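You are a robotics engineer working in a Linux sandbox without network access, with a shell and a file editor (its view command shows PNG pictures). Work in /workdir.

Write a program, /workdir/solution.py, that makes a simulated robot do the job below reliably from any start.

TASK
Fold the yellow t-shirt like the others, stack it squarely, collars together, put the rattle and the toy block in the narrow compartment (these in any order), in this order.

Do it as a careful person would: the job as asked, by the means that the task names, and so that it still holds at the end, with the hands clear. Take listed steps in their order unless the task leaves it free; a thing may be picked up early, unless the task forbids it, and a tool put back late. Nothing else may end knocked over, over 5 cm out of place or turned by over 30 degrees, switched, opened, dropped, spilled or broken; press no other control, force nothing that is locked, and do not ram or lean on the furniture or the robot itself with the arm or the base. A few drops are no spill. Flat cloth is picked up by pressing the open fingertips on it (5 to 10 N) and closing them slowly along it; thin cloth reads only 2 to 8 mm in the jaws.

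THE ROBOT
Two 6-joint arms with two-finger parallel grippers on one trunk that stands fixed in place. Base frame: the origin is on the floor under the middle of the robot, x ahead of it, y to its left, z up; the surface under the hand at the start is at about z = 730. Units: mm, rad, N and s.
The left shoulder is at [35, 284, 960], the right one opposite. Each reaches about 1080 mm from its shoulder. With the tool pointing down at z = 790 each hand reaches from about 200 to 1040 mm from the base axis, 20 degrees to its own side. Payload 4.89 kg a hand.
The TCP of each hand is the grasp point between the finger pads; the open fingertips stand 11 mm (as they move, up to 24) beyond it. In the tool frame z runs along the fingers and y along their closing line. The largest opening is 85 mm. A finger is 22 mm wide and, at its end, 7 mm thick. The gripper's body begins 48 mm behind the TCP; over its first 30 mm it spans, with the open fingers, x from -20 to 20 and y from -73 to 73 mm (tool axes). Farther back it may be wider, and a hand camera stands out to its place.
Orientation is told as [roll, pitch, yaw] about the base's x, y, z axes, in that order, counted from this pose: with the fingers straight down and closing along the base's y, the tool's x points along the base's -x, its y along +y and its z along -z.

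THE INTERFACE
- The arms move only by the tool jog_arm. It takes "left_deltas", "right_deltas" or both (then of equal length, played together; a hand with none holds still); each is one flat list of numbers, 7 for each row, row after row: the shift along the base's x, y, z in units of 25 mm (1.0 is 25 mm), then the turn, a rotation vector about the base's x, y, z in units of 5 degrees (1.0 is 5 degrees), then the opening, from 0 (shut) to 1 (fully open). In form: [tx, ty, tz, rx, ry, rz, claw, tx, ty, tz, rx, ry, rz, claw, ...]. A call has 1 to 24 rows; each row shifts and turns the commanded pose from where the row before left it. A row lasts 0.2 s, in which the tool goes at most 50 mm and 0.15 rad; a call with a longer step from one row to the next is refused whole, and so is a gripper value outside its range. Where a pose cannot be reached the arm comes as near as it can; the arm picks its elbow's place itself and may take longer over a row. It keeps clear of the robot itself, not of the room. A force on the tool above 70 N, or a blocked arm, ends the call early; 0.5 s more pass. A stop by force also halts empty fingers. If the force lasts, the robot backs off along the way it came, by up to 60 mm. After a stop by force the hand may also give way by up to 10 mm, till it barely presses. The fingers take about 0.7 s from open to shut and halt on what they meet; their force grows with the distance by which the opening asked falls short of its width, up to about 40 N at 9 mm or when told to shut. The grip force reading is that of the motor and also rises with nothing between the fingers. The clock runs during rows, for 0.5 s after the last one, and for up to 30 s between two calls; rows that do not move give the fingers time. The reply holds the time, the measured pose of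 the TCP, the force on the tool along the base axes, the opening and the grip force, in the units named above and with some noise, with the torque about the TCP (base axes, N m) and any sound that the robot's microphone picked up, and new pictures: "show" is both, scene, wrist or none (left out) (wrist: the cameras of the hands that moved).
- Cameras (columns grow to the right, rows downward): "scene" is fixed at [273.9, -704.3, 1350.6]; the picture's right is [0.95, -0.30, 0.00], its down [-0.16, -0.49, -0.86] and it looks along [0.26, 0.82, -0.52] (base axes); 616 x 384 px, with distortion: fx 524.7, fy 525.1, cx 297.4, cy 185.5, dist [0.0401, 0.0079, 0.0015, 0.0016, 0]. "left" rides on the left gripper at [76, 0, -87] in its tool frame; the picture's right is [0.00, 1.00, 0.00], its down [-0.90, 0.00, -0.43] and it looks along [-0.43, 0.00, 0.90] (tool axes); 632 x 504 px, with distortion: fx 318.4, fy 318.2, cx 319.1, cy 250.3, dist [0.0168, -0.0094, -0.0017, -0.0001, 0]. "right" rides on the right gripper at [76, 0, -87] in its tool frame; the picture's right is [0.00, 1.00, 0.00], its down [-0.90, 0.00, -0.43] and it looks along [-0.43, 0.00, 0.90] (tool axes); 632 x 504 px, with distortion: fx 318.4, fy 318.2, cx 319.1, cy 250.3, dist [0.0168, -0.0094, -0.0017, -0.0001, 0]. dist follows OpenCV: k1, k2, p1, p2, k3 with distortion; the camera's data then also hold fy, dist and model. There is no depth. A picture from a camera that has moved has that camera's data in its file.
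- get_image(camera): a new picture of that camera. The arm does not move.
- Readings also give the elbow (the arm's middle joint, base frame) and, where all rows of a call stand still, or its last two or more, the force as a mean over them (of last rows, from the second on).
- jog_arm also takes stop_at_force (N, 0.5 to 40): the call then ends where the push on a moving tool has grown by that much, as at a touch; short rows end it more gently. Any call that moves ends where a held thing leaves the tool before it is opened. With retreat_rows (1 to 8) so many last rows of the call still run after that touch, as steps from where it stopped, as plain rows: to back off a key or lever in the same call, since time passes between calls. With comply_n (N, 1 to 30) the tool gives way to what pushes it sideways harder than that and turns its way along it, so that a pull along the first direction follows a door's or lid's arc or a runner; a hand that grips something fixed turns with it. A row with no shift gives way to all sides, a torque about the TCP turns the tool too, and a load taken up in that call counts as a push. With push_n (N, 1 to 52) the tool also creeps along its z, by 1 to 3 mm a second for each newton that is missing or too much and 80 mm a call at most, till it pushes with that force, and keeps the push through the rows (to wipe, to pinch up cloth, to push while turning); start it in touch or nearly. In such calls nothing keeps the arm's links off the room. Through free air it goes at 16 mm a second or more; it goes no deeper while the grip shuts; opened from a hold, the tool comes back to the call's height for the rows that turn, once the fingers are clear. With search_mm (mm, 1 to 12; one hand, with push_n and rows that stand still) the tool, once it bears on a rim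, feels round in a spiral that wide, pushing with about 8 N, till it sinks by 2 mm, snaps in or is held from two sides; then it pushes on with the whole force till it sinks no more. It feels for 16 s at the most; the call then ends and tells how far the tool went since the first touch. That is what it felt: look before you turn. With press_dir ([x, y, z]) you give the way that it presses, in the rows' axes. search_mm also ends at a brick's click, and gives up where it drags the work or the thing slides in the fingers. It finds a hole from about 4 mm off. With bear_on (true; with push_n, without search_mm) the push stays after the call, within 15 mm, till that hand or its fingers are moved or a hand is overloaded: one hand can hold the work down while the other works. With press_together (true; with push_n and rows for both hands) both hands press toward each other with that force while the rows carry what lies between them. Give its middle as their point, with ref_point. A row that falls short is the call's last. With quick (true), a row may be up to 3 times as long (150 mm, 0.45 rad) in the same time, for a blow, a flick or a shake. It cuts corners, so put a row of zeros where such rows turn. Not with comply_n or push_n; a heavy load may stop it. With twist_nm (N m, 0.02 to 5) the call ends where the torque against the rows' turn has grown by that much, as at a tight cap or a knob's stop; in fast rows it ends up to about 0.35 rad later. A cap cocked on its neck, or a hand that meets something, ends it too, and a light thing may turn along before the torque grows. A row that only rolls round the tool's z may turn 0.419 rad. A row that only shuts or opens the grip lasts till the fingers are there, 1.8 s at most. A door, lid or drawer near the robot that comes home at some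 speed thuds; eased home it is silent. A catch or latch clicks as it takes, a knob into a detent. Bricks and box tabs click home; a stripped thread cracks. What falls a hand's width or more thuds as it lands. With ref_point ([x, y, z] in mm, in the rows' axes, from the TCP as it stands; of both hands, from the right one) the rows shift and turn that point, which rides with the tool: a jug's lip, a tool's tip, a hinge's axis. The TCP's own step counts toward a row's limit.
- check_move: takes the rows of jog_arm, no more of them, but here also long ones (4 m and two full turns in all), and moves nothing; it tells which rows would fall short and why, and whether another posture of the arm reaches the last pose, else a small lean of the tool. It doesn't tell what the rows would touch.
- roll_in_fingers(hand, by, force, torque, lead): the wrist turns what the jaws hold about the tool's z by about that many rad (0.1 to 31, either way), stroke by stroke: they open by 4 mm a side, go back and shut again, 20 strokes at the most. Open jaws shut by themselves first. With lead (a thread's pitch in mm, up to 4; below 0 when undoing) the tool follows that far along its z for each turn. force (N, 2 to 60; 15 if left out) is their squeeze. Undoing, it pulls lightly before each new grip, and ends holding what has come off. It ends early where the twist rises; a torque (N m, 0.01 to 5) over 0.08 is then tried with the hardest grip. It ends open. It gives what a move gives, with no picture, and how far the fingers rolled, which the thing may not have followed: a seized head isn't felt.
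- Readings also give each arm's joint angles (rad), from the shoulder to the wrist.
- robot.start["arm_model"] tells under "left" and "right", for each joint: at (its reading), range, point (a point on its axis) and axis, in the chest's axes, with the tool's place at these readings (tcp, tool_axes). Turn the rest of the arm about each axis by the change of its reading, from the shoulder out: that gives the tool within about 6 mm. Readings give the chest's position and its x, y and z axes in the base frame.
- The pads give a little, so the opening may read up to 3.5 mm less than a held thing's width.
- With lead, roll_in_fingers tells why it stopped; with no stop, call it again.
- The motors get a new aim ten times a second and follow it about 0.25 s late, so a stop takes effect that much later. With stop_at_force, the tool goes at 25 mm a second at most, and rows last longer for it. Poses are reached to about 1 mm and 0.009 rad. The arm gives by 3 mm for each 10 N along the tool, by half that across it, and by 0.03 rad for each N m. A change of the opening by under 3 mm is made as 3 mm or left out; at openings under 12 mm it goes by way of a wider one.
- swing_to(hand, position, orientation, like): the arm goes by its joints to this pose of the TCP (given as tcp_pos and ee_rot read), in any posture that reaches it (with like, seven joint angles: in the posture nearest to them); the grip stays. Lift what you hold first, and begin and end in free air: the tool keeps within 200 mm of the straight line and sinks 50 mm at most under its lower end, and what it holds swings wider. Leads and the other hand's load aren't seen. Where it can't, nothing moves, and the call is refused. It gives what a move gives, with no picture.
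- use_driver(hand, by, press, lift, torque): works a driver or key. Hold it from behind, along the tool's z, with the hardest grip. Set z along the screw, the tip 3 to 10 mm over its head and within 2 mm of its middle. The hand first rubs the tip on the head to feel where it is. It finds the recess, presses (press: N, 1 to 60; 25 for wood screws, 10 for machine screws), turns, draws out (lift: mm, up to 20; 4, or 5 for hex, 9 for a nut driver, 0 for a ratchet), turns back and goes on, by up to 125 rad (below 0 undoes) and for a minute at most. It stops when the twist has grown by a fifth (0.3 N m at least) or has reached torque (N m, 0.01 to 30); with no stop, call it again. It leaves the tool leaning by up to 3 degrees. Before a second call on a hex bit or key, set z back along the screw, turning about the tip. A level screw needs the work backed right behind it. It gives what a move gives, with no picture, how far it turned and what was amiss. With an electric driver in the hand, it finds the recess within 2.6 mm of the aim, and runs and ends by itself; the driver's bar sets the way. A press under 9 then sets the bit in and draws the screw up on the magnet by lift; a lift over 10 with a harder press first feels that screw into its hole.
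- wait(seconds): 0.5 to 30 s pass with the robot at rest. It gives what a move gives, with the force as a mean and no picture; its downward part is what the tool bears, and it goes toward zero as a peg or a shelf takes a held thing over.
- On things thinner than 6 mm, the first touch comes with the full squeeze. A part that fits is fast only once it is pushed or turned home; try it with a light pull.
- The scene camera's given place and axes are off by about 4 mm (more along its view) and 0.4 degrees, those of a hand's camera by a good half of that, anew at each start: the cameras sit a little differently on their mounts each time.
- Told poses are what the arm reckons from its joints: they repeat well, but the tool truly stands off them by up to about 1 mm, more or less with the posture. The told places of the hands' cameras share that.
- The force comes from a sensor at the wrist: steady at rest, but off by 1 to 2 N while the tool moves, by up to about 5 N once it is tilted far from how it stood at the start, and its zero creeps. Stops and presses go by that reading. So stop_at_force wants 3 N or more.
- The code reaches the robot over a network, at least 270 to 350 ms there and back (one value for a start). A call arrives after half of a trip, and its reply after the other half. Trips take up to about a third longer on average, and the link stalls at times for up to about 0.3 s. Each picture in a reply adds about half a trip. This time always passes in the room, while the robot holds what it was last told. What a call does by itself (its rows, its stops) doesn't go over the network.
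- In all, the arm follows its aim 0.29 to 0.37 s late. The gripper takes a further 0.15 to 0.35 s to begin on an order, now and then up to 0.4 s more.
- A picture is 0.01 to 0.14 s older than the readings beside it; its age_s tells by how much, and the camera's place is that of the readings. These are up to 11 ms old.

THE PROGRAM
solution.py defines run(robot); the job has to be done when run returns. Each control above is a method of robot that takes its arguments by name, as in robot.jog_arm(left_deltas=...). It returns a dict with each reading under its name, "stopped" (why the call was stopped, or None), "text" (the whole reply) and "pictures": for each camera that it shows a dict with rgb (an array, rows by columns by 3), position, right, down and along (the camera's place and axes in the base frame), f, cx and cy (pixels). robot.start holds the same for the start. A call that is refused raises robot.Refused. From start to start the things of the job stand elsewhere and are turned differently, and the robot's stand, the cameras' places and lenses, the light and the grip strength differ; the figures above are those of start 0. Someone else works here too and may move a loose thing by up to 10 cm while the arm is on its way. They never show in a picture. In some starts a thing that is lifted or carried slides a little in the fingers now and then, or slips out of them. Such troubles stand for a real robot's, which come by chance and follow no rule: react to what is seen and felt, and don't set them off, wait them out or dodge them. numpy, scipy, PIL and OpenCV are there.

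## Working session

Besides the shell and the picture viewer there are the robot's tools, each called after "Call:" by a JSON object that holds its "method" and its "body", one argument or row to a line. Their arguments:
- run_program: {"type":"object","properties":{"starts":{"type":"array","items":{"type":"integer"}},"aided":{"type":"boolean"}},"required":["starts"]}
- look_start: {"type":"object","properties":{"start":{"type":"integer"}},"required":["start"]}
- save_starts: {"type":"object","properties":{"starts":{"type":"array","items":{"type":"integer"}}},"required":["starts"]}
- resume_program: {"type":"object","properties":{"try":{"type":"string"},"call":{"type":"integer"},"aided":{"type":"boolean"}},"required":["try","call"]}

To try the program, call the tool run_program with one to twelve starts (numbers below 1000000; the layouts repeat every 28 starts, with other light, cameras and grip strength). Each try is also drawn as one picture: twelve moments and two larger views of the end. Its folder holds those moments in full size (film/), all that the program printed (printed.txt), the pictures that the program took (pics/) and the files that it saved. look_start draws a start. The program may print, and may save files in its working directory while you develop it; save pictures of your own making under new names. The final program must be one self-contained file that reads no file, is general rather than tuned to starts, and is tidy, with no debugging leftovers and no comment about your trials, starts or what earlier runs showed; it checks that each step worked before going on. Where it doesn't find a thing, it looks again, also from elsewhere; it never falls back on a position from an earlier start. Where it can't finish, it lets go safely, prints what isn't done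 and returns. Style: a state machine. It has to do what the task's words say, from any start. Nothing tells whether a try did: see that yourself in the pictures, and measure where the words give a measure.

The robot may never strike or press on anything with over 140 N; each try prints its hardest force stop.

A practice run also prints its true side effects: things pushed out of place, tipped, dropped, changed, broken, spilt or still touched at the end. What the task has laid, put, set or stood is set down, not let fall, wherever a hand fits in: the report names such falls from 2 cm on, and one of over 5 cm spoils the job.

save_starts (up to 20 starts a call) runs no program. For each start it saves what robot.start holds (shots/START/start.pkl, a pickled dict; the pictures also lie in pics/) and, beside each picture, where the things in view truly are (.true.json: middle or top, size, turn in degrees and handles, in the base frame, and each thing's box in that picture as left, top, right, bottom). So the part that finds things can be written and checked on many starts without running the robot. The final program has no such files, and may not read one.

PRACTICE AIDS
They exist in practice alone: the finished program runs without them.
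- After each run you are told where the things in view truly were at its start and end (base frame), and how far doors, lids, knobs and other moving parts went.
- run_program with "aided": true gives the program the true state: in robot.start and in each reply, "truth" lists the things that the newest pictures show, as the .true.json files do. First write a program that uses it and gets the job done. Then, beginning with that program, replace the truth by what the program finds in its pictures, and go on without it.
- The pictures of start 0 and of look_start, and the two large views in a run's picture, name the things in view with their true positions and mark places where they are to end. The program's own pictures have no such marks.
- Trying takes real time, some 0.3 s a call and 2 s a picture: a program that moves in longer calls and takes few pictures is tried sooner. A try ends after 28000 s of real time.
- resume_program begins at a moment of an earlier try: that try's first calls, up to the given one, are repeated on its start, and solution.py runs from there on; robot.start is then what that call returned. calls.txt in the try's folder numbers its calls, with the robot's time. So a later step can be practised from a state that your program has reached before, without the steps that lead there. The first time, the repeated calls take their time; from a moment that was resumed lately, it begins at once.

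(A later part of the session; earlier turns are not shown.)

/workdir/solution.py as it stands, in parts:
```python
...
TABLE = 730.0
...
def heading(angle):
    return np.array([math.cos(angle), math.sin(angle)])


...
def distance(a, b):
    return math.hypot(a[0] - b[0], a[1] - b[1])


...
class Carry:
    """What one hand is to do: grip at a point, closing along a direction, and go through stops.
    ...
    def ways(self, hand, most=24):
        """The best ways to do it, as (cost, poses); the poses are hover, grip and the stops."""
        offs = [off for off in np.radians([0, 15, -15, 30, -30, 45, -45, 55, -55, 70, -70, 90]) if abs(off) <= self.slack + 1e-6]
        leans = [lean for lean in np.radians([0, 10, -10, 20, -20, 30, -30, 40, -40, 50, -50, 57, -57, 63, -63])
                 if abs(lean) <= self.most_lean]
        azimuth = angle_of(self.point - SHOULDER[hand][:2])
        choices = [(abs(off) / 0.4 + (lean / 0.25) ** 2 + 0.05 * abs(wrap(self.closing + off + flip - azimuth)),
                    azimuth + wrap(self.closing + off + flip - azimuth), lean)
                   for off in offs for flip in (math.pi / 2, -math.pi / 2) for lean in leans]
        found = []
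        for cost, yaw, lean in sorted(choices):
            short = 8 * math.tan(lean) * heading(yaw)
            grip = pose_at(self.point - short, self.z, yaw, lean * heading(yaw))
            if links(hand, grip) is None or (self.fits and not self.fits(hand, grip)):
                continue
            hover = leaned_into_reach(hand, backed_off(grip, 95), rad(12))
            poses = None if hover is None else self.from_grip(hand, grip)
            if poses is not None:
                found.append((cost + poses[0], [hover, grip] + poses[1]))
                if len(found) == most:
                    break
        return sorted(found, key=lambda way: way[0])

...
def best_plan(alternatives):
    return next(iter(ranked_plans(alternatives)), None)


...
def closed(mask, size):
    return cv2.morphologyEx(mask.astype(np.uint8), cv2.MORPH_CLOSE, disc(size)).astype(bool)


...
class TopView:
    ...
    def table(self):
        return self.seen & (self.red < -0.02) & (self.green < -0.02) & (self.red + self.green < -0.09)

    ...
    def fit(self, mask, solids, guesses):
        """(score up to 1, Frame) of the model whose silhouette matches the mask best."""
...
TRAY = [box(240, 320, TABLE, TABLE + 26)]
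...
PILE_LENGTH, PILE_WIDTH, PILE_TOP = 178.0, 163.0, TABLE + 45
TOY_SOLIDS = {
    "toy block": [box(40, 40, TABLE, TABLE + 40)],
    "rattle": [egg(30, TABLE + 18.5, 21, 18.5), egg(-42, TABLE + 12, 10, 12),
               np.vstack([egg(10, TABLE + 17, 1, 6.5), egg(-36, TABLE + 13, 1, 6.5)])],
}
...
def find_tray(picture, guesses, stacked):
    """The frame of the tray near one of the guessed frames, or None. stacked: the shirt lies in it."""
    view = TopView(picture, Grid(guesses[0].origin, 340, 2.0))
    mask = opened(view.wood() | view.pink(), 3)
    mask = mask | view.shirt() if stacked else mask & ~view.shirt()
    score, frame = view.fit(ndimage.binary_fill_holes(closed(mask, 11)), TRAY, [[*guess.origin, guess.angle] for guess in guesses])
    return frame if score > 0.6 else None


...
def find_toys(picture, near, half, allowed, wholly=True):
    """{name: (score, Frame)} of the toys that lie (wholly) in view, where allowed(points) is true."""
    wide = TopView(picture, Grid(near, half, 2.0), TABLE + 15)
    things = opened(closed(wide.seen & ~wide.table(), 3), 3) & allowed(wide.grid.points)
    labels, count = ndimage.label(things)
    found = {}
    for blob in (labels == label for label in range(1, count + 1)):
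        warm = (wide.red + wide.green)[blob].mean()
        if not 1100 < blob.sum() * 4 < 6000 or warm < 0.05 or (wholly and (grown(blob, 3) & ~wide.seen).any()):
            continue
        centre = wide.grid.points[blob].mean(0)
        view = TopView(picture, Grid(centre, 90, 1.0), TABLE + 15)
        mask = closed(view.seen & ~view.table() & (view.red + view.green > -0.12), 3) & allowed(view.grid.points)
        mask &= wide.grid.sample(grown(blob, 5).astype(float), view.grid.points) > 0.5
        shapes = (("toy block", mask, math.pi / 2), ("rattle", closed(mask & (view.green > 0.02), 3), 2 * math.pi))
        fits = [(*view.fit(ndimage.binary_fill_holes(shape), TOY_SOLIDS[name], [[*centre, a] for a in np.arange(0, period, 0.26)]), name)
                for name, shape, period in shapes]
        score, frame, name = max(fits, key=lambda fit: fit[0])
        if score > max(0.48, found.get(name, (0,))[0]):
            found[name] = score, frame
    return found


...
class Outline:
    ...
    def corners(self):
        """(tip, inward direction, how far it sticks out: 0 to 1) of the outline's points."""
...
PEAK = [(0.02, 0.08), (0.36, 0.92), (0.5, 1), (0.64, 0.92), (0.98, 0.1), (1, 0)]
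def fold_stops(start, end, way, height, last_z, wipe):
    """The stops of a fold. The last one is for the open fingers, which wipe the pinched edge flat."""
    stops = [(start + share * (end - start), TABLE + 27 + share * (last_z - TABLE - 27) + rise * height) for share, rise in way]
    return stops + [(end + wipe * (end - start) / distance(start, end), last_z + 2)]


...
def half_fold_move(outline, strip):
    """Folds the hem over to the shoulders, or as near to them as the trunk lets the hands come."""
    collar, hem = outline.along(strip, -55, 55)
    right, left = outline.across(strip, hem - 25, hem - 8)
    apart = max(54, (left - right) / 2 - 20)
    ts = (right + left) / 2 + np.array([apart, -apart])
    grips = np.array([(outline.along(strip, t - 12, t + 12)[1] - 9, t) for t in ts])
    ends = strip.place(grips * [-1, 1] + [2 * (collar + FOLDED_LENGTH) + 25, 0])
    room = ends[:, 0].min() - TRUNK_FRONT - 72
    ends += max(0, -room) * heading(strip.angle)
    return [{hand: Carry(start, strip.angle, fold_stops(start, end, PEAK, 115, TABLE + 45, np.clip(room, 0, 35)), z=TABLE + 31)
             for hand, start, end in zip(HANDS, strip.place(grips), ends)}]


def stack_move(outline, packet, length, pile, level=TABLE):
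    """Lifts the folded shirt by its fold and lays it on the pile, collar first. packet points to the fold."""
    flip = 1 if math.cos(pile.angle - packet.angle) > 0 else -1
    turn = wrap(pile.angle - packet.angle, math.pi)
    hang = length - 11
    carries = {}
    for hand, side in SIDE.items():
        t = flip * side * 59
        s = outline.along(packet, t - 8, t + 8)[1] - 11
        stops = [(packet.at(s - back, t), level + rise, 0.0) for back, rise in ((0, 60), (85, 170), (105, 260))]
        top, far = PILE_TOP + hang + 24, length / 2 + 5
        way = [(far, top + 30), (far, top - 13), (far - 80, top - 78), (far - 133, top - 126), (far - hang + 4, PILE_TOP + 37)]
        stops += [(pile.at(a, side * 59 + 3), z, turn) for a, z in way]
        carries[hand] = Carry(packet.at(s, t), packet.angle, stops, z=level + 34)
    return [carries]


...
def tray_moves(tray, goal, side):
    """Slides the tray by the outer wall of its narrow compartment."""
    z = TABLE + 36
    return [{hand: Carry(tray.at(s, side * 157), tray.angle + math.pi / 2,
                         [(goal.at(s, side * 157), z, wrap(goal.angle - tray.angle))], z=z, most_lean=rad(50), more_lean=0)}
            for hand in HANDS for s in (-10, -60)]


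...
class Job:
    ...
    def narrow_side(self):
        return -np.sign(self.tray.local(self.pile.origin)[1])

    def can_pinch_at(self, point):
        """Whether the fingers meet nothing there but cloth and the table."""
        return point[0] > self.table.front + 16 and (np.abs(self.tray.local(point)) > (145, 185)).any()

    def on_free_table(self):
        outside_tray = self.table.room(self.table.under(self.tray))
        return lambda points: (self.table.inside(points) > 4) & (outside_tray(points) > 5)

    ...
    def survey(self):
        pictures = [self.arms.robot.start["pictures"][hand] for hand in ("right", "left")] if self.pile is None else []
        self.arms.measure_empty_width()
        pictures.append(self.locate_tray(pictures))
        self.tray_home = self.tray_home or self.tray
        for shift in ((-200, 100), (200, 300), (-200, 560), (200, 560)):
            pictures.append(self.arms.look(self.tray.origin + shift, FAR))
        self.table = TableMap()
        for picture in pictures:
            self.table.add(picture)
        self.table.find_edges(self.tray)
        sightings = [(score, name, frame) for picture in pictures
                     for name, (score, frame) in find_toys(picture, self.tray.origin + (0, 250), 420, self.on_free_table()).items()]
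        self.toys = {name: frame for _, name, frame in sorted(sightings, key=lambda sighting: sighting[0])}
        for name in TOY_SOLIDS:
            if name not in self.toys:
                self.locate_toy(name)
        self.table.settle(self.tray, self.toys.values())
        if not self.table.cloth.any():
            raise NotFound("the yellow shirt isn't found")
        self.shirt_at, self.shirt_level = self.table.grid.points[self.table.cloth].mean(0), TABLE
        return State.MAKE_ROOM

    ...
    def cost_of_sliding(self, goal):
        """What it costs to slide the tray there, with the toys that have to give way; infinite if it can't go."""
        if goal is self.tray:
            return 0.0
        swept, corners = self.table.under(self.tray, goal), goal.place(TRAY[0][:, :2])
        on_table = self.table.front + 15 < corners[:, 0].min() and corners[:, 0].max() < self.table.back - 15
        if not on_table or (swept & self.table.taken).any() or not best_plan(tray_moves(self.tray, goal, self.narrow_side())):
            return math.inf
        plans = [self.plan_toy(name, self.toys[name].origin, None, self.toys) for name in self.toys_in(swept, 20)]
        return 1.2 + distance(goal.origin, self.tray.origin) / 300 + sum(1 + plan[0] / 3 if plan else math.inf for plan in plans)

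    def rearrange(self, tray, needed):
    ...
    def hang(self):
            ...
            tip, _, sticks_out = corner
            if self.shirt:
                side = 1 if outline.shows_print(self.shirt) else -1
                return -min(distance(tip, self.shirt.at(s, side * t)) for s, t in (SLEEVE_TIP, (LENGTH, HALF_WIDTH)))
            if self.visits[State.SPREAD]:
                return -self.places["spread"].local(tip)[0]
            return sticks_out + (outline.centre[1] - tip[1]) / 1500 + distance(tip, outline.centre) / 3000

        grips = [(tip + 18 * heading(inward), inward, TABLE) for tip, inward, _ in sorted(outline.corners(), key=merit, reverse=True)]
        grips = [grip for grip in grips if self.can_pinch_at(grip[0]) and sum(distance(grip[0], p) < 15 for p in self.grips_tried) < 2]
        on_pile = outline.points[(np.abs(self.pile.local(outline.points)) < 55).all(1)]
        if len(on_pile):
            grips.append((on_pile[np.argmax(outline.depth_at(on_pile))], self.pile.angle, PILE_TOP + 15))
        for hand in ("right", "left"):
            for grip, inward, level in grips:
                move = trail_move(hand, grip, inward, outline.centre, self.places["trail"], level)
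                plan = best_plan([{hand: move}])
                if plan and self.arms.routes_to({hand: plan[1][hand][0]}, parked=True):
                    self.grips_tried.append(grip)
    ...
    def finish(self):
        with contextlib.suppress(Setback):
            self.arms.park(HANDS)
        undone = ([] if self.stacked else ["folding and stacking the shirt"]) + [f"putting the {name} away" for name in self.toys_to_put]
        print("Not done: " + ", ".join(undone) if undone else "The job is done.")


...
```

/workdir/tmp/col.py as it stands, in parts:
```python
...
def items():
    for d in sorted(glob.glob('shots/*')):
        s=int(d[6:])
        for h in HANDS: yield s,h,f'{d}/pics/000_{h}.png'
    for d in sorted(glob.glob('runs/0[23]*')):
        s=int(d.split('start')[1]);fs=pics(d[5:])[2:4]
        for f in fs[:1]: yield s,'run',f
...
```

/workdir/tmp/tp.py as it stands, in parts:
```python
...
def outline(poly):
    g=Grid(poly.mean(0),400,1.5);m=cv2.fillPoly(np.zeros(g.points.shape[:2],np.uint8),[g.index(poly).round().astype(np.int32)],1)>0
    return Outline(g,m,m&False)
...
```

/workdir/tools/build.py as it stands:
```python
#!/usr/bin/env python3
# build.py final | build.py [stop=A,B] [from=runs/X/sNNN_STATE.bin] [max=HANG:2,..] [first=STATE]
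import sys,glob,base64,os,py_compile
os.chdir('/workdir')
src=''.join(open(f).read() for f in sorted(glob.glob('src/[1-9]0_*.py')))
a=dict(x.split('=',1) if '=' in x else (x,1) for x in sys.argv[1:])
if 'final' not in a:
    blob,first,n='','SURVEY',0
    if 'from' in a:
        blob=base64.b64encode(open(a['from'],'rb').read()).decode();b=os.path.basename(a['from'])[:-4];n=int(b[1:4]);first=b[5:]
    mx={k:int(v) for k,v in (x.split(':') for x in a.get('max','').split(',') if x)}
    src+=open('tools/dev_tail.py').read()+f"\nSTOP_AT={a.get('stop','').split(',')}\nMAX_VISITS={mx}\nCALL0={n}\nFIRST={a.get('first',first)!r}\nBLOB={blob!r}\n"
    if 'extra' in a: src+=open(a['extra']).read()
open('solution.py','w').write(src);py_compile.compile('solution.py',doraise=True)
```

```bash
cd /workdir && cp solution.py tmp/before.py && python3 - <<'E'
import glob
files={p:open(p).read() for p in glob.glob('src/[1-9]0_*.py')}
def sub(a,b):
    hit=[p for p,s in files.items() if a in s]
    assert len(hit)==1 and files[hit[0]].count(a)==1,a
    files[hit[0]]=files[hit[0]].replace(a,b)
sub('''        offs = [off for off in np.radians([0, 15, -15, 30, -30, 45, -45, 55, -55, 70, -70, 90]) if abs(off) <= self.slack + 1e-6]
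''','''        offs = [off for off in np.radians([0, 15, -15, 30, -30, 45, -45, 55, -55, 70, -70, 90])
                if abs(off) <= self.slack + 1e-6]
''')
sub('''    score, frame = view.fit(ndimage.binary_fill_holes(closed(mask, 11)), TRAY, [[*guess.origin, guess.angle] for guess in guesses])
''','''    mask = ndimage.binary_fill_holes(closed(mask, 11))
    score, frame = view.fit(mask, TRAY, [[*guess.origin, guess.angle] for guess in guesses])
''')
sub('''        fits = [(*view.fit(ndimage.binary_fill_holes(shape), TOY_SOLIDS[name], [[*centre, a] for a in np.arange(0, period, 0.26)]), name)
''','''        fits = [(*view.fit(ndimage.binary_fill_holes(shape), TOY_SOLIDS[name],
                           [[*centre, angle] for angle in np.arange(0, period, 0.26)]), name)
''')
sub('''    stops = [(start + share * (end - start), TABLE + 27 + share * (last_z - TABLE - 27) + rise * height) for share, rise in way]
''','''    stops = [(start + share * (end - start), TABLE + 27 + share * (last_z - TABLE - 27) + rise * height)
             for share, rise in way]
''')
sub('''    return [{hand: Carry(start, strip.angle, fold_stops(start, end, PEAK, 115, TABLE + 45, np.clip(room, 0, 35)), z=TABLE + 31)
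''','''    wipe = np.clip(room, 0, 35)
    return [{hand: Carry(start, strip.angle, fold_stops(start, end, PEAK, 115, TABLE + 45, wipe), z=TABLE + 31)
''')
sub('''        way = [(far, top + 30), (far, top - 13), (far - 80, top - 78), (far - 133, top - 126), (far - hang + 4, PILE_TOP + 37)]
''','''        way = [(far, top + 30), (far, top - 13), (far - 80, top - 78), (far - 133, top - 126),
               (far - hang + 4, PILE_TOP + 37)]
''')
sub('''        sightings = [(score, name, frame) for picture in pictures
                     for name, (score, frame) in find_toys(picture, self.tray.origin + (0, 250), 420, self.on_free_table()).items()]
''','''        middle = self.tray.origin + (0, 250)
        sightings = [(score, name, frame) for picture in pictures
                     for name, (score, frame) in find_toys(picture, middle, 420, self.on_free_table()).items()]
''')
sub('''        if not on_table or (swept & self.table.taken).any() or not best_plan(tray_moves(self.tray, goal, self.narrow_side())):
            return math.inf
''','''        free = on_table and not (swept & self.table.taken).any()
        if not free or not best_plan(tray_moves(self.tray, goal, self.narrow_side())):
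            return math.inf
''')
sub('''        return 1.2 + distance(goal.origin, self.tray.origin) / 300 + sum(1 + plan[0] / 3 if plan else math.inf for plan in plans)
''','''        giving_way = sum(1 + plan[0] / 3 if plan else math.inf for plan in plans)
        return 1.2 + distance(goal.origin, self.tray.origin) / 300 + giving_way
''')
sub('''        grips = [(tip + 18 * heading(inward), inward, TABLE) for tip, inward, _ in sorted(outline.corners(), key=merit, reverse=True)]
        grips = [grip for grip in grips if self.can_pinch_at(grip[0]) and sum(distance(grip[0], p) < 15 for p in self.grips_tried) < 2]
''','''        corners = sorted(outline.corners(), key=merit, reverse=True)
        grips = [(tip + 18 * heading(inward), inward, TABLE) for tip, inward, _ in corners]
        grips = [grip for grip in grips
                 if self.can_pinch_at(grip[0]) and sum(distance(grip[0], tried) < 15 for tried in self.grips_tried) < 2]
''')
sub('''        undone = ([] if self.stacked else ["folding and stacking the shirt"]) + [f"putting the {name} away" for name in self.toys_to_put]
''','''        undone = [] if self.stacked else ["folding and stacking the shirt"]
        undone += [f"putting the {name} away" for name in self.toys_to_put]
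''')
for p,s in files.items(): open(p,'w').write(s)
E
python3 tools/build.py final && awk 'length>125{print FILENAME": "FNR": "length}' solution.py; python3 tmp/un.py | head -2; diff tmp/before.py solution.py | wc -l; cp -r src bak/src_1550; cp solution.py bak/final_1550.py; python3 -m pyflakes solution.py 2>&1 | head
```

```text
attrs never read set()
1676 lines; longest [124, 124, 124, 124, 124, 123, 123, 123, 122, 122, 122, 121]
59
python3.13: No module named pyflakes
```

Call:
{"method": "run_program", "body": {
  "starts": [520,521,524,526,504,505,506,507,508,509,510,511],
  "aided": false
}}

```text
start 520: the program ran to its end; ended at 564 s after 190 calls; force stops 0; side effects: none; picture: runs/049_start520/film.png
truly, at the start (base frame, mm): baby t-shirt middle [323.0, -119.0, 753.0], its own corners (two of the hem, then the upper outer ends) [[378.0, -69.0, 765.0], [361.0, -220.0, 732.0], [225.0, -121.0, 731.0], [363.0, -48.0, 757.0]], the middle of its top edge [376.0, -58.0, 732.0], 26% lying open; rattle middle [626.0, 160.0, 748.0], turned -4.0 degrees; narrow compartment top [621.0, -19.0, 735.0], turned -98.0 degrees; toy block middle [581.0, 311.0, 750.0], turned -66.0 degrees; folded baby t-shirt middle [601.0, -180.0, 765.0], turned -97.0 degrees; folded baby t-shirt middle [598.0, -182.0, 745.0], turned -99.0 degrees; gift tray middle [606.0, -128.0, 743.0], turned -98.0 degrees; square plate middle [550.0, 590.0, 738.0], turned -90.0 degrees
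truly, at the end (base frame, mm): baby t-shirt middle [593.0, -181.0, 787.0], its own corners (two of the hem, then the upper outer ends) [[665.0, -160.0, 780.0], [662.0, -228.0, 780.0], [636.0, -141.0, 800.0], [614.0, -232.0, 785.0]], the middle of its top edge [677.0, -196.0, 777.0], 27% lying open; rattle middle [669.0, -23.0, 752.0], turned 71.0 degrees; narrow compartment top [623.0, -20.0, 735.0], turned -97.0 degrees; toy block middle [557.0, -12.0, 755.0], turned -97.0 degrees; napkin middle [313.0, 598.0, 748.0], its own corners [[339.0, 619.0, 731.0], [376.0, 553.0, 769.0], [311.0, 561.0, 781.0], [296.0, 687.0, 731.0]], 15% lying open; boxwood sprig middle [543.0, 740.0, 798.0], turned -90.0 degrees; billy button flower middle [490.0, 773.0, 769.0], turned -90.0 degrees; pink spray rose middle [545.0, 803.0, 801.0], turned -90.0 degrees; walnut block middle [385.0, 808.0, 745.0], turned -90.0 degrees; tealight holder middle [270.0, 850.0, 741.0], turned -90.0 degrees; stem vase middle [490.0, 838.0, 770.0], turned -90.0 degrees; table number middle [545.0, 868.0, 788.0], turned -90.0 degrees; stem rack middle [515.0, 808.0, 745.0], turned -90.0 degrees; square plate middle [550.0, 590.0, 738.0], turned -90.0 degrees; folded baby t-shirt middle [606.0, -180.0, 765.0], turned -95.0 degrees; folded baby t-shirt middle [603.0, -182.0, 745.0], turned -98.0 degrees
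The job is done.

start 521: the program ran to its end; ended at 460 s after 155 calls; force stops 0; side effects: none; picture: runs/049_start521/film.png
truly, at the start (base frame, mm): baby t-shirt middle [316.0, -68.0, 753.0], its own corners (two of the hem, then the upper outer ends) [[365.0, -13.0, 765.0], [365.0, -164.0, 732.0], [219.0, -82.0, 731.0], [348.0, 7.0, 757.0]], the middle of its top edge [362.0, -2.0, 732.0], 25% lying open; rattle middle [690.0, 245.0, 748.0], turned -8.0 degrees; narrow compartment top [647.0, -20.0, 735.0], turned -111.0 degrees; toy block middle [679.0, 383.0, 750.0], turned 26.0 degrees; folded baby t-shirt middle [593.0, -172.0, 765.0], turned -109.0 degrees; folded baby t-shirt middle [590.0, -174.0, 745.0], turned -112.0 degrees; gift tray middle [608.0, -123.0, 743.0], turned -111.0 degrees; leaflet middle [779.0, 690.0, 863.0], turned -90.0 degrees; square plate middle [550.0, 590.0, 738.0], turned -90.0 degrees; boxwood sprig middle [543.0, 740.0, 798.0], turned -90.0 degrees; pink spray rose middle [545.0, 803.0, 801.0], turned -90.0 degrees; billy button flower middle [490.0, 773.0, 769.0], turned -90.0 degrees
truly, at the end (base frame, mm): baby t-shirt middle [583.0, -163.0, 787.0], its own corners (two of the hem, then the upper outer ends) [[653.0, -165.0, 784.0], [639.0, -210.0, 783.0], [614.0, -122.0, 788.0], [590.0, -218.0, 785.0]], the middle of its top edge [672.0, -191.0, 777.0], 27% lying open; rattle middle [688.0, -31.0, 753.0], turned 69.0 degrees; narrow compartment top [649.0, -17.0, 735.0], turned -111.0 degrees; toy block middle [584.0, 10.0, 755.0], turned -21.0 degrees; boxwood sprig middle [543.0, 740.0, 798.0], turned -90.0 degrees; napkin middle [313.0, 598.0, 748.0], its own corners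 [[339.0, 619.0, 731.0], [376.0, 553.0, 769.0], [311.0, 561.0, 781.0], [296.0, 687.0, 731.0]], 15% lying open; billy button flower middle [490.0, 773.0, 769.0], turned -90.0 degrees; pink spray rose middle [545.0, 803.0, 801.0], turned -90.0 degrees; walnut block middle [385.0, 808.0, 745.0], turned -90.0 degrees; tealight holder middle [270.0, 850.0, 741.0], turned -90.0 degrees; stem vase middle [490.0, 838.0, 770.0], turned -90.0 degrees; table number middle [545.0, 868.0, 788.0], turned -90.0 degrees; stem rack middle [515.0, 808.0, 745.0], turned -90.0 degrees; square plate middle [550.0, 590.0, 738.0], turned -90.0 degrees; folded baby t-shirt middle [595.0, -169.0, 765.0], turned -109.0 degrees; folded baby t-shirt middle [592.0, -171.0, 745.0], turned -112.0 degrees
The job is done.

start 524: the program ran to its end; ended at 486 s after 163 calls; force stops 0; side effects: none; picture: runs/049_start524/film.png
truly, at the start (base frame, mm): baby t-shirt middle [313.0, -121.0, 753.0], its own corners (two of the hem, then the upper outer ends) [[352.0, -58.0, 765.0], [379.0, -207.0, 732.0], [221.0, -152.0, 731.0], [331.0, -42.0, 757.0]], the middle of its top edge [347.0, -48.0, 732.0], 25% lying open; rattle middle [703.0, 19.0, 748.0], turned 0.0 degrees; narrow compartment top [547.0, -100.0, 735.0], turned -89.0 degrees; toy block middle [807.0, 0.0, 750.0], turned 165.0 degrees; folded baby t-shirt middle [553.0, -261.0, 765.0], turned -88.0 degrees; folded baby t-shirt middle [549.0, -258.0, 745.0], turned -90.0 degrees; gift tray middle [549.0, -210.0, 743.0], turned -89.0 degrees
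truly, at the end (base frame, mm): baby t-shirt middle [543.0, -264.0, 787.0], its own corners (two of the hem, then the upper outer ends) [[623.0, -226.0, 781.0], [617.0, -302.0, 790.0], [567.0, -228.0, 788.0], [567.0, -297.0, 784.0]], the middle of its top edge [629.0, -265.0, 778.0], 28% lying open; rattle middle [593.0, -100.0, 753.0], turned 91.0 degrees; narrow compartment top [547.0, -101.0, 735.0], turned -88.0 degrees; toy block middle [481.0, -105.0, 755.0], turned 92.0 degrees; pink spray rose middle [545.0, 703.0, 801.0], turned -90.0 degrees; billy button flower middle [489.0, 673.0, 769.0], turned -90.0 degrees; boxwood sprig middle [543.0, 641.0, 798.0], turned -90.0 degrees; walnut block middle [385.0, 708.0, 745.0], turned -90.0 degrees; tealight holder middle [270.0, 750.0, 741.0], turned -90.0 degrees; stem vase middle [490.0, 738.0, 770.0], turned -90.0 degrees; table number middle [545.0, 768.0, 788.0], turned -90.0 degrees; folded baby t-shirt middle [555.0, -261.0, 765.0], turned -87.0 degrees; napkin middle [313.0, 498.0, 748.0], its own corners [[338.0, 519.0, 731.0], [376.0, 453.0, 769.0], [311.0, 461.0, 781.0], [296.0, 587.0, 731.0]], 15% lying open; stem rack middle [515.0, 708.0, 745.0], turned -90.0 degrees; folded baby t-shirt middle [553.0, -257.0, 745.0], turned -89.0 degrees; gift tray middle [551.0, -211.0, 743.0], turned -88.0 degrees
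The job is done.

start 526: the program ran to its end; ended at 436 s after 148 calls; force stops 0; side effects: none; picture: runs/049_start526/film.png
truly, at the start (base frame, mm): baby t-shirt middle [340.0, -156.0, 753.0], its own corners (two of the hem, then the upper outer ends) [[390.0, -102.0, 765.0], [388.0, -253.0, 732.0], [243.0, -168.0, 731.0], [373.0, -82.0, 757.0]], the middle of its top edge [387.0, -91.0, 732.0], 25% lying open; rattle middle [573.0, 106.0, 748.0], turned -14.0 degrees; narrow compartment top [558.0, -56.0, 735.0], turned -92.0 degrees; toy block middle [803.0, 82.0, 750.0], turned -178.0 degrees; folded baby t-shirt middle [555.0, -217.0, 765.0], turned -91.0 degrees; folded baby t-shirt middle [551.0, -216.0, 745.0], turned -93.0 degrees; square plate middle [550.0, 590.0, 738.0], turned -90.0 degrees; leaflet middle [779.0, 690.0, 863.0], turned -90.0 degrees; gift tray middle [554.0, -166.0, 743.0], turned -92.0 degrees
truly, at the end (base frame, mm): baby t-shirt middle [541.0, -220.0, 786.0], its own corners (two of the hem, then the upper outer ends) [[611.0, -175.0, 781.0], [603.0, -265.0, 783.0], [568.0, -178.0, 789.0], [561.0, -276.0, 786.0]], the middle of its top edge [636.0, -232.0, 777.0], 30% lying open; rattle middle [601.0, -57.0, 753.0], turned 87.0 degrees; narrow compartment top [558.0, -56.0, 735.0], turned -92.0 degrees; toy block middle [488.0, -53.0, 755.0], turned 178.0 degrees; napkin middle [313.0, 598.0, 748.0], its own corners [[339.0, 619.0, 731.0], [376.0, 553.0, 769.0], [311.0, 561.0, 781.0], [296.0, 687.0, 731.0]], 15% lying open; boxwood sprig middle [543.0, 740.0, 798.0], turned -90.0 degrees; billy button flower middle [490.0, 773.0, 769.0], turned -90.0 degrees; pink spray rose middle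 [545.0, 803.0, 801.0], turned -90.0 degrees; walnut block middle [385.0, 808.0, 745.0], turned -90.0 degrees; stem vase middle [490.0, 838.0, 770.0], turned -90.0 degrees; folded baby t-shirt middle [555.0, -217.0, 765.0], turned -91.0 degrees; table number middle [545.0, 868.0, 788.0], turned -90.0 degrees; stem rack middle [515.0, 808.0, 745.0], turned -90.0 degrees; folded baby t-shirt middle [551.0, -216.0, 745.0], turned -93.0 degrees; square plate middle [550.0, 590.0, 738.0], turned -90.0 degrees; gift tray middle [554.0, -166.0, 743.0], turned -92.0 degrees
The job is done.

start 504: the program ran to its end; ended at 469 s after 165 calls; force stops 0; side effects: none; picture: runs/049_start504/film.png
truly, at the start (base frame, mm): baby t-shirt middle [420.0, -149.0, 753.0], its own corners (two of the hem, then the upper outer ends) [[459.0, -86.0, 765.0], [486.0, -236.0, 732.0], [328.0, -180.0, 731.0], [439.0, -70.0, 757.0]], the middle of its top edge [454.0, -76.0, 732.0], 25% lying open; rattle middle [728.0, 197.0, 748.0], turned 7.0 degrees; narrow compartment top [717.0, -88.0, 735.0], turned -98.0 degrees; toy block middle [597.0, 210.0, 750.0], turned 83.0 degrees; folded baby t-shirt middle [696.0, -248.0, 765.0], turned -97.0 degrees; folded baby t-shirt middle [693.0, -250.0, 745.0], turned -100.0 degrees; gift tray middle [701.0, -196.0, 743.0], turned -98.0 degrees; napkin middle [413.0, 498.0, 748.0], its own corners [[439.0, 519.0, 731.0], [476.0, 453.0, 769.0], [411.0, 461.0, 781.0], [396.0, 587.0, 731.0]], 15% lying open
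truly, at the end (base frame, mm): baby t-shirt middle [694.0, -252.0, 787.0], its own corners (two of the hem, then the upper outer ends) [[766.0, -228.0, 787.0], [750.0, -320.0, 781.0], [725.0, -216.0, 794.0], [705.0, -306.0, 790.0]], the middle of its top edge [786.0, -267.0, 775.0], 29% lying open; rattle middle [766.0, -95.0, 753.0], turned 83.0 degrees; narrow compartment top [717.0, -89.0, 735.0], turned -97.0 degrees; toy block middle [654.0, -82.0, 755.0], turned 83.0 degrees; tealight holder middle [370.0, 750.0, 741.0], turned -90.0 degrees; walnut block middle [485.0, 708.0, 745.0], turned -90.0 degrees; napkin middle [413.0, 498.0, 748.0], its own corners [[439.0, 519.0, 731.0], [476.0, 453.0, 769.0], [411.0, 461.0, 781.0], [396.0, 587.0, 731.0]], 15% lying open; billy button flower middle [590.0, 673.0, 769.0], turned -90.0 degrees; pink spray rose middle [645.0, 703.0, 801.0], turned -90.0 degrees; boxwood sprig middle [643.0, 640.0, 798.0], turned -90.0 degrees; stem vase middle [590.0, 738.0, 770.0], turned -90.0 degrees; table number middle [645.0, 768.0, 788.0], turned -90.0 degrees; stem rack middle [615.0, 708.0, 745.0], turned -90.0 degrees; folded baby t-shirt middle [698.0, -249.0, 765.0], turned -96.0 degrees; folded baby t-shirt middle [695.0, -251.0, 745.0], turned -99.0 degrees
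The job is done.

start 505: the program ran to its end; ended at 512 s after 169 calls; force stops 0; side effects: none; picture: runs/049_start505/film.png
truly, at the start (base frame, mm): baby t-shirt middle [628.0, -180.0, 753.0], its own corners (two of the hem, then the upper outer ends) [[680.0, -128.0, 765.0], [672.0, -279.0, 732.0], [531.0, -189.0, 731.0], [664.0, -107.0, 757.0]], the middle of its top edge [678.0, -117.0, 732.0], 25% lying open; rattle middle [1045.0, 66.0, 748.0], turned -5.0 degrees; narrow compartment top [864.0, 0.0, 735.0], turned -89.0 degrees; toy block middle [849.0, 222.0, 750.0], turned 108.0 degrees; napkin middle [613.0, 548.0, 748.0], its own corners [[639.0, 569.0, 731.0], [676.0, 503.0, 769.0], [611.0, 511.0, 781.0], [596.0, 637.0, 731.0]], 15% lying open
truly, at the end (base frame, mm): baby t-shirt middle [857.0, -157.0, 787.0], its own corners (two of the hem, then the upper outer ends) [[919.0, -111.0, 783.0], [912.0, -201.0, 781.0], [879.0, -122.0, 790.0], [882.0, -193.0, 785.0]], the middle of its top edge [952.0, -147.0, 777.0], 30% lying open; rattle middle [914.0, 1.0, 752.0], turned -83.0 degrees; narrow compartment top [863.0, 1.0, 735.0], turned -89.0 degrees; toy block middle [794.0, 0.0, 755.0], turned 91.0 degrees; tealight holder middle [570.0, 800.0, 741.0], turned -90.0 degrees; napkin middle [613.0, 548.0, 748.0], its own corners [[639.0, 569.0, 731.0], [676.0, 503.0, 769.0], [611.0, 511.0, 781.0], [596.0, 637.0, 731.0]], 15% lying open
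The job is done.

start 506: the program ran to its end; ended at 578 s after 201 calls; force stops 0; side effects: none; picture: runs/049_start506/film.png
truly, at the start (base frame, mm): baby t-shirt middle [414.0, -218.0, 753.0], its own corners (two of the hem, then the upper outer ends) [[456.0, -157.0, 765.0], [474.0, -308.0, 732.0], [320.0, -242.0, 731.0], [437.0, -139.0, 757.0]], the middle of its top edge [452.0, -147.0, 732.0], 25% lying open; rattle middle [708.0, 53.0, 748.0], turned 21.0 degrees; narrow compartment top [714.0, -190.0, 735.0], turned -97.0 degrees; toy block middle [902.0, 223.0, 750.0], turned 135.0 degrees; folded baby t-shirt middle [696.0, -351.0, 765.0], turned -96.0 degrees; folded baby t-shirt middle [693.0, -353.0, 745.0], turned -99.0 degrees; gift tray middle [700.0, -299.0, 743.0], turned -97.0 degrees; square plate middle [650.0, 490.0, 738.0], turned -90.0 degrees
truly, at the end (base frame, mm): baby t-shirt middle [676.0, -350.0, 787.0], its own corners (two of the hem, then the upper outer ends) [[762.0, -323.0, 783.0], [751.0, -396.0, 784.0], [711.0, -319.0, 794.0], [686.0, -398.0, 785.0]], the middle of its top edge [764.0, -360.0, 781.0], 28% lying open; rattle middle [758.0, -196.0, 753.0], turned -97.0 degrees; narrow compartment top [714.0, -190.0, 735.0], turned -97.0 degrees; toy block middle [643.0, -183.0, 755.0], turned 83.0 degrees; folded baby t-shirt middle [696.0, -351.0, 765.0], turned -96.0 degrees; folded baby t-shirt middle [693.0, -353.0, 745.0], turned -99.0 degrees; gift tray middle [700.0, -299.0, 743.0], turned -97.0 degrees
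The job is done.

start 507: the program ran to its end; ended at 449 s after 153 calls; force stops 0; side effects: none; picture: runs/049_start507/film.png
truly, at the start (base frame, mm): baby t-shirt middle [574.0, -260.0, 753.0], its own corners (two of the hem, then the upper outer ends) [[626.0, -208.0, 765.0], [618.0, -360.0, 732.0], [477.0, -269.0, 731.0], [610.0, -187.0, 757.0]], the middle of its top edge [624.0, -197.0, 732.0], 25% lying open; rattle middle [896.0, 130.0, 748.0], turned -24.0 degrees; narrow compartment top [832.0, -116.0, 735.0], turned -83.0 degrees; toy block middle [733.0, 136.0, 750.0], turned -23.0 degrees; folded baby t-shirt middle [854.0, -276.0, 765.0], turned -82.0 degrees; folded baby t-shirt middle [851.0, -269.0, 745.0], turned -85.0 degrees; gift tray middle [845.0, -225.0, 743.0], turned -83.0 degrees; napkin middle [563.0, 448.0, 748.0], its own corners [[589.0, 469.0, 731.0], [626.0, 403.0, 769.0], [561.0, 411.0, 781.0], [546.0, 537.0, 731.0]], 15% lying open
truly, at the end (base frame, mm): baby t-shirt middle [849.0, -279.0, 788.0], its own corners (two of the hem, then the upper outer ends) [[905.0, -245.0, 790.0], [933.0, -310.0, 781.0], [883.0, -240.0, 801.0], [877.0, -304.0, 784.0]], the middle of its top edge [943.0, -279.0, 777.0], 29% lying open; rattle middle [885.0, -114.0, 753.0], turned -84.0 degrees; narrow compartment top [833.0, -117.0, 735.0], turned -83.0 degrees; toy block middle [768.0, -131.0, 755.0], turned -82.0 degrees; tealight holder middle [520.0, 700.0, 741.0], turned -90.0 degrees; walnut block middle [635.0, 658.0, 745.0], turned -90.0 degrees; napkin middle [563.0, 448.0, 748.0], its own corners [[589.0, 469.0, 731.0], [626.0, 403.0, 769.0], [561.0, 411.0, 781.0], [546.0, 537.0, 731.0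]], 15% lying open
The job is done.

start 508: the program ran to its end; ended at 448 s after 154 calls; force stops 0; side effects: none; picture: runs/049_start508/film.png
truly, at the start (base frame, mm): baby t-shirt middle [518.0, -124.0, 753.0], its own corners (two of the hem, then the upper outer ends) [[574.0, -76.0, 765.0], [554.0, -226.0, 732.0], [420.0, -124.0, 731.0], [559.0, -54.0, 757.0]], the middle of its top edge [572.0, -65.0, 732.0], 25% lying open; rattle middle [905.0, 137.0, 748.0], turned -39.0 degrees; narrow compartment top [788.0, -45.0, 735.0], turned -84.0 degrees; toy block middle [760.0, 128.0, 750.0], turned 79.0 degrees; folded baby t-shirt middle [807.0, -206.0, 765.0], turned -83.0 degrees; folded baby t-shirt middle [805.0, -199.0, 745.0], turned -86.0 degrees; square plate middle [750.0, 590.0, 738.0], turned -90.0 degrees; gift tray middle [799.0, -155.0, 743.0], turned -84.0 degrees; napkin middle [513.0, 598.0, 748.0], its own corners [[539.0, 619.0, 731.0], [576.0, 553.0, 769.0], [511.0, 561.0, 781.0], [496.0, 687.0, 731.0]], 15% lying open; boxwood sprig middle [743.0, 740.0, 798.0], turned -90.0 degrees
truly, at the end (base frame, mm): baby t-shirt middle [809.0, -208.0, 787.0], its own corners (two of the hem, then the upper outer ends) [[871.0, -164.0, 780.0], [879.0, -250.0, 782.0], [852.0, -182.0, 790.0], [836.0, -243.0, 785.0]], the middle of its top edge [901.0, -198.0, 776.0], 29% lying open; rattle middle [842.0, -47.0, 753.0], turned -85.0 degrees; narrow compartment top [791.0, -47.0, 735.0], turned -83.0 degrees; toy block middle [729.0, -60.0, 755.0], turned 6.0 degrees; napkin middle [513.0, 598.0, 748.0], its own corners [[539.0, 619.0, 731.0], [576.0, 553.0, 769.0], [511.0, 561.0, 781.0], [496.0, 687.0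, 731.0]], 15% lying open; tealight holder middle [470.0, 850.0, 741.0], turned -90.0 degrees; walnut block middle [585.0, 808.0, 745.0], turned -90.0 degrees
The job is done.

start 509: the program ran to its end; ended at 416 s after 151 calls; force stops 0; side effects: none; picture: runs/049_start509/film.png
truly, at the start (base frame, mm): baby t-shirt middle [553.0, -290.0, 753.0], its own corners (two of the hem, then the upper outer ends) [[606.0, -238.0, 765.0], [596.0, -389.0, 732.0], [456.0, -296.0, 731.0], [590.0, -217.0, 757.0]], the middle of its top edge [604.0, -227.0, 732.0], 25% lying open; rattle middle [981.0, 45.0, 748.0], turned -3.0 degrees; narrow compartment top [810.0, -156.0, 735.0], turned -76.0 degrees; toy block middle [802.0, 258.0, 750.0], turned -26.0 degrees; folded baby t-shirt middle [852.0, -312.0, 765.0], turned -74.0 degrees; folded baby t-shirt middle [849.0, -304.0, 745.0], turned -77.0 degrees; gift tray middle [837.0, -263.0, 743.0], turned -76.0 degrees; napkin middle [563.0, 448.0, 748.0], its own corners [[589.0, 469.0, 731.0], [626.0, 403.0, 769.0], [561.0, 411.0, 781.0], [546.0, 537.0, 731.0]], 15% lying open; square plate middle [800.0, 440.0, 738.0], turned -90.0 degrees
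truly, at the end (base frame, mm): baby t-shirt middle [843.0, -318.0, 788.0], its own corners (two of the hem, then the upper outer ends) [[888.0, -286.0, 786.0], [911.0, -335.0, 791.0], [869.0, -288.0, 795.0], [861.0, -345.0, 785.0]], the middle of its top edge [933.0, -297.0, 777.0], 29% lying open; rattle middle [855.0, -145.0, 753.0], turned -77.0 degrees; narrow compartment top [810.0, -156.0, 735.0], turned -76.0 degrees; toy block middle [746.0, -168.0, 755.0], turned -76.0 degrees; tealight holder middle [520.0, 700.0, 741.0], turned -90.0 degrees; walnut block middle [635.0, 658.0, 745.0], turned -90.0 degrees; napkin middle [563.0, 448.0, 748.0], its own corners [[589.0, 469.0, 731.0], [626.0, 403.0, 769.0], [561.0, 411.0, 781.0], [546.0, 537.0, 731.0]], 15% lying open
The job is done.

start 510: the program ran to its end; ended at 474 s after 165 calls; force stops 0; side effects: none; picture: runs/049_start510/film.png
truly, at the start (base frame, mm): baby t-shirt middle [532.0, -231.0, 753.0], its own corners (two of the hem, then the upper outer ends) [[581.0, -176.0, 765.0], [581.0, -328.0, 732.0], [435.0, -244.0, 731.0], [564.0, -156.0, 757.0]], the middle of its top edge [578.0, -165.0, 732.0], 25% lying open; rattle middle [958.0, 7.0, 748.0], turned 14.0 degrees; narrow compartment top [803.0, -183.0, 735.0], turned -93.0 degrees; toy block middle [858.0, 224.0, 750.0], turned -136.0 degrees; napkin middle [513.0, 498.0, 748.0], its own corners [[539.0, 519.0, 731.0], [576.0, 453.0, 769.0], [511.0, 461.0, 781.0], [496.0, 587.0, 731.0]], 15% lying open; tealight holder middle [470.0, 750.0, 741.0], turned -90.0 degrees; walnut block middle [585.0, 708.0, 745.0], turned -90.0 degrees; billy button flower middle [690.0, 673.0, 769.0], turned -90.0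 degrees; boxwood sprig middle [743.0, 640.0, 798.0], turned -90.0 degrees; pink spray rose middle [745.0, 703.0, 801.0], turned -90.0 degrees; stem vase middle [690.0, 738.0, 770.0], turned -90.0 degrees; stem rack middle [715.0, 708.0, 745.0], turned -90.0 degrees; folded baby t-shirt middle [797.0, -345.0, 765.0], turned -92.0 degrees; table number middle [745.0, 768.0, 788.0], turned -90.0 degrees; folded baby t-shirt middle [794.0, -344.0, 745.0], turned -95.0 degrees; gift tray middle [797.0, -293.0, 743.0], turned -93.0 degrees
truly, at the end (base frame, mm): baby t-shirt middle [791.0, -342.0, 788.0], its own corners (two of the hem, then the upper outer ends) [[863.0, -317.0, 785.0], [855.0, -376.0, 780.0], [828.0, -303.0, 794.0], [815.0, -380.0, 793.0]], the middle of its top edge [885.0, -348.0, 776.0], 29% lying open; rattle middle [846.0, -182.0, 753.0], turned 85.0 degrees; narrow compartment top [803.0, -183.0, 735.0], turned -93.0 degrees; toy block middle [735.0, -178.0, 755.0], turned 177.0 degrees; tealight holder middle [470.0, 750.0, 741.0], turned -90.0 degrees; napkin middle [513.0, 498.0, 748.0], its own corners [[539.0, 519.0, 731.0], [576.0, 453.0, 769.0], [511.0, 461.0, 781.0], [496.0, 587.0, 731.0]], 15% lying open; walnut block middle [585.0, 708.0, 745.0], turned -90.0 degrees; billy button flower middle [690.0, 673.0, 769.0], turned -90.0 degrees
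The job is done.

start 511: the program ran to its end; ended at 480 s after 170 calls; force stops 0; side effects: none; picture: runs/049_start511/film.png
truly, at the start (base frame, mm): baby t-shirt middle [408.0, 216.0, 753.0], its own corners (two of the hem, then the upper outer ends) [[452.0, 276.0, 765.0], [466.0, 125.0, 732.0], [313.0, 194.0, 731.0], [433.0, 294.0, 757.0]], the middle of its top edge [448.0, 286.0, 732.0], 25% lying open; rattle middle [677.0, 362.0, 748.0], turned -4.0 degrees; narrow compartment top [705.0, 217.0, 735.0], turned -88.0 degrees; toy block middle [895.0, 264.0, 750.0], turned 92.0 degrees; folded baby t-shirt middle [713.0, 55.0, 765.0], turned -87.0 degrees; folded baby t-shirt middle [710.0, 59.0, 745.0], turned -90.0 degrees; gift tray middle [709.0, 107.0, 743.0], turned -88.0 degrees
truly, at the end (base frame, mm): baby t-shirt middle [703.0, 52.0, 787.0], its own corners (two of the hem, then the upper outer ends) [[779.0, 95.0, 779.0], [775.0, 28.0, 781.0], [726.0, 92.0, 795.0], [725.0, 10.0, 786.0]], the middle of its top edge [791.0, 63.0, 777.0], 27% lying open; rattle middle [755.0, 212.0, 753.0], turned 91.0 degrees; narrow compartment top [707.0, 214.0, 735.0], turned -88.0 degrees; toy block middle [642.0, 210.0, 755.0], turned 2.0 degrees
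The job is done.
```

```bash
cd /workdir && ls runs/049_start506 runs/049_start506/film && ls runs/049_start506/pics | tail -12 && cat tmp/m1.py
```

```text
runs/049_start506:
calls.txt
film
film.png
pics
printed.txt
solution.py

runs/049_start506/film:
00_0s.png
01_28s.png
02_55s.png
03_84s.png
04_115s.png
05_152s.png
06_190s.png
07_243s.png
08_305s.png
09_389s.png
10_487s.png
11_578s.png
210_left.json
210_left.png
212_left.json
212_left.png
224_right.json
224_right.png
227_left.json
227_left.png
229_left.json
229_left.png
243_right.json
243_right.png
import sys,glob,cv2,numpy as np
cols=[]
for r in sys.argv[1:]:
    ims=[]
    for pat,hy,hx in (('o*fold_sides*',150,85),('o*_stack.png',85,85),('o*check_stack*',85,85)):
        fs=[f for f in sorted(glob.glob(f'/workdir/runs/{r}/{pat}')) if ('check' in f)==('check' in pat)]
        if not fs: break
        im=cv2.imread(fs[-1]);h=im.shape[0]//2;im=im[h-hy:h+hy,h-hx:h+hx].copy();cv2.putText(im,r.split('start')[1],(2,11),0,0.4,(255,255,255),1);ims.append(im)
    else: cols.append(np.vstack(ims))
n=int(np.ceil(len(cols)/np.ceil(len(cols)/12)))
while len(cols)%n: cols.append(cols[0]*0)
cv2.imwrite('/workdir/tmp/a.png',np.vstack([np.hstack(cols[i:i+n]) for i in range(0,len(cols),n)]))
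```

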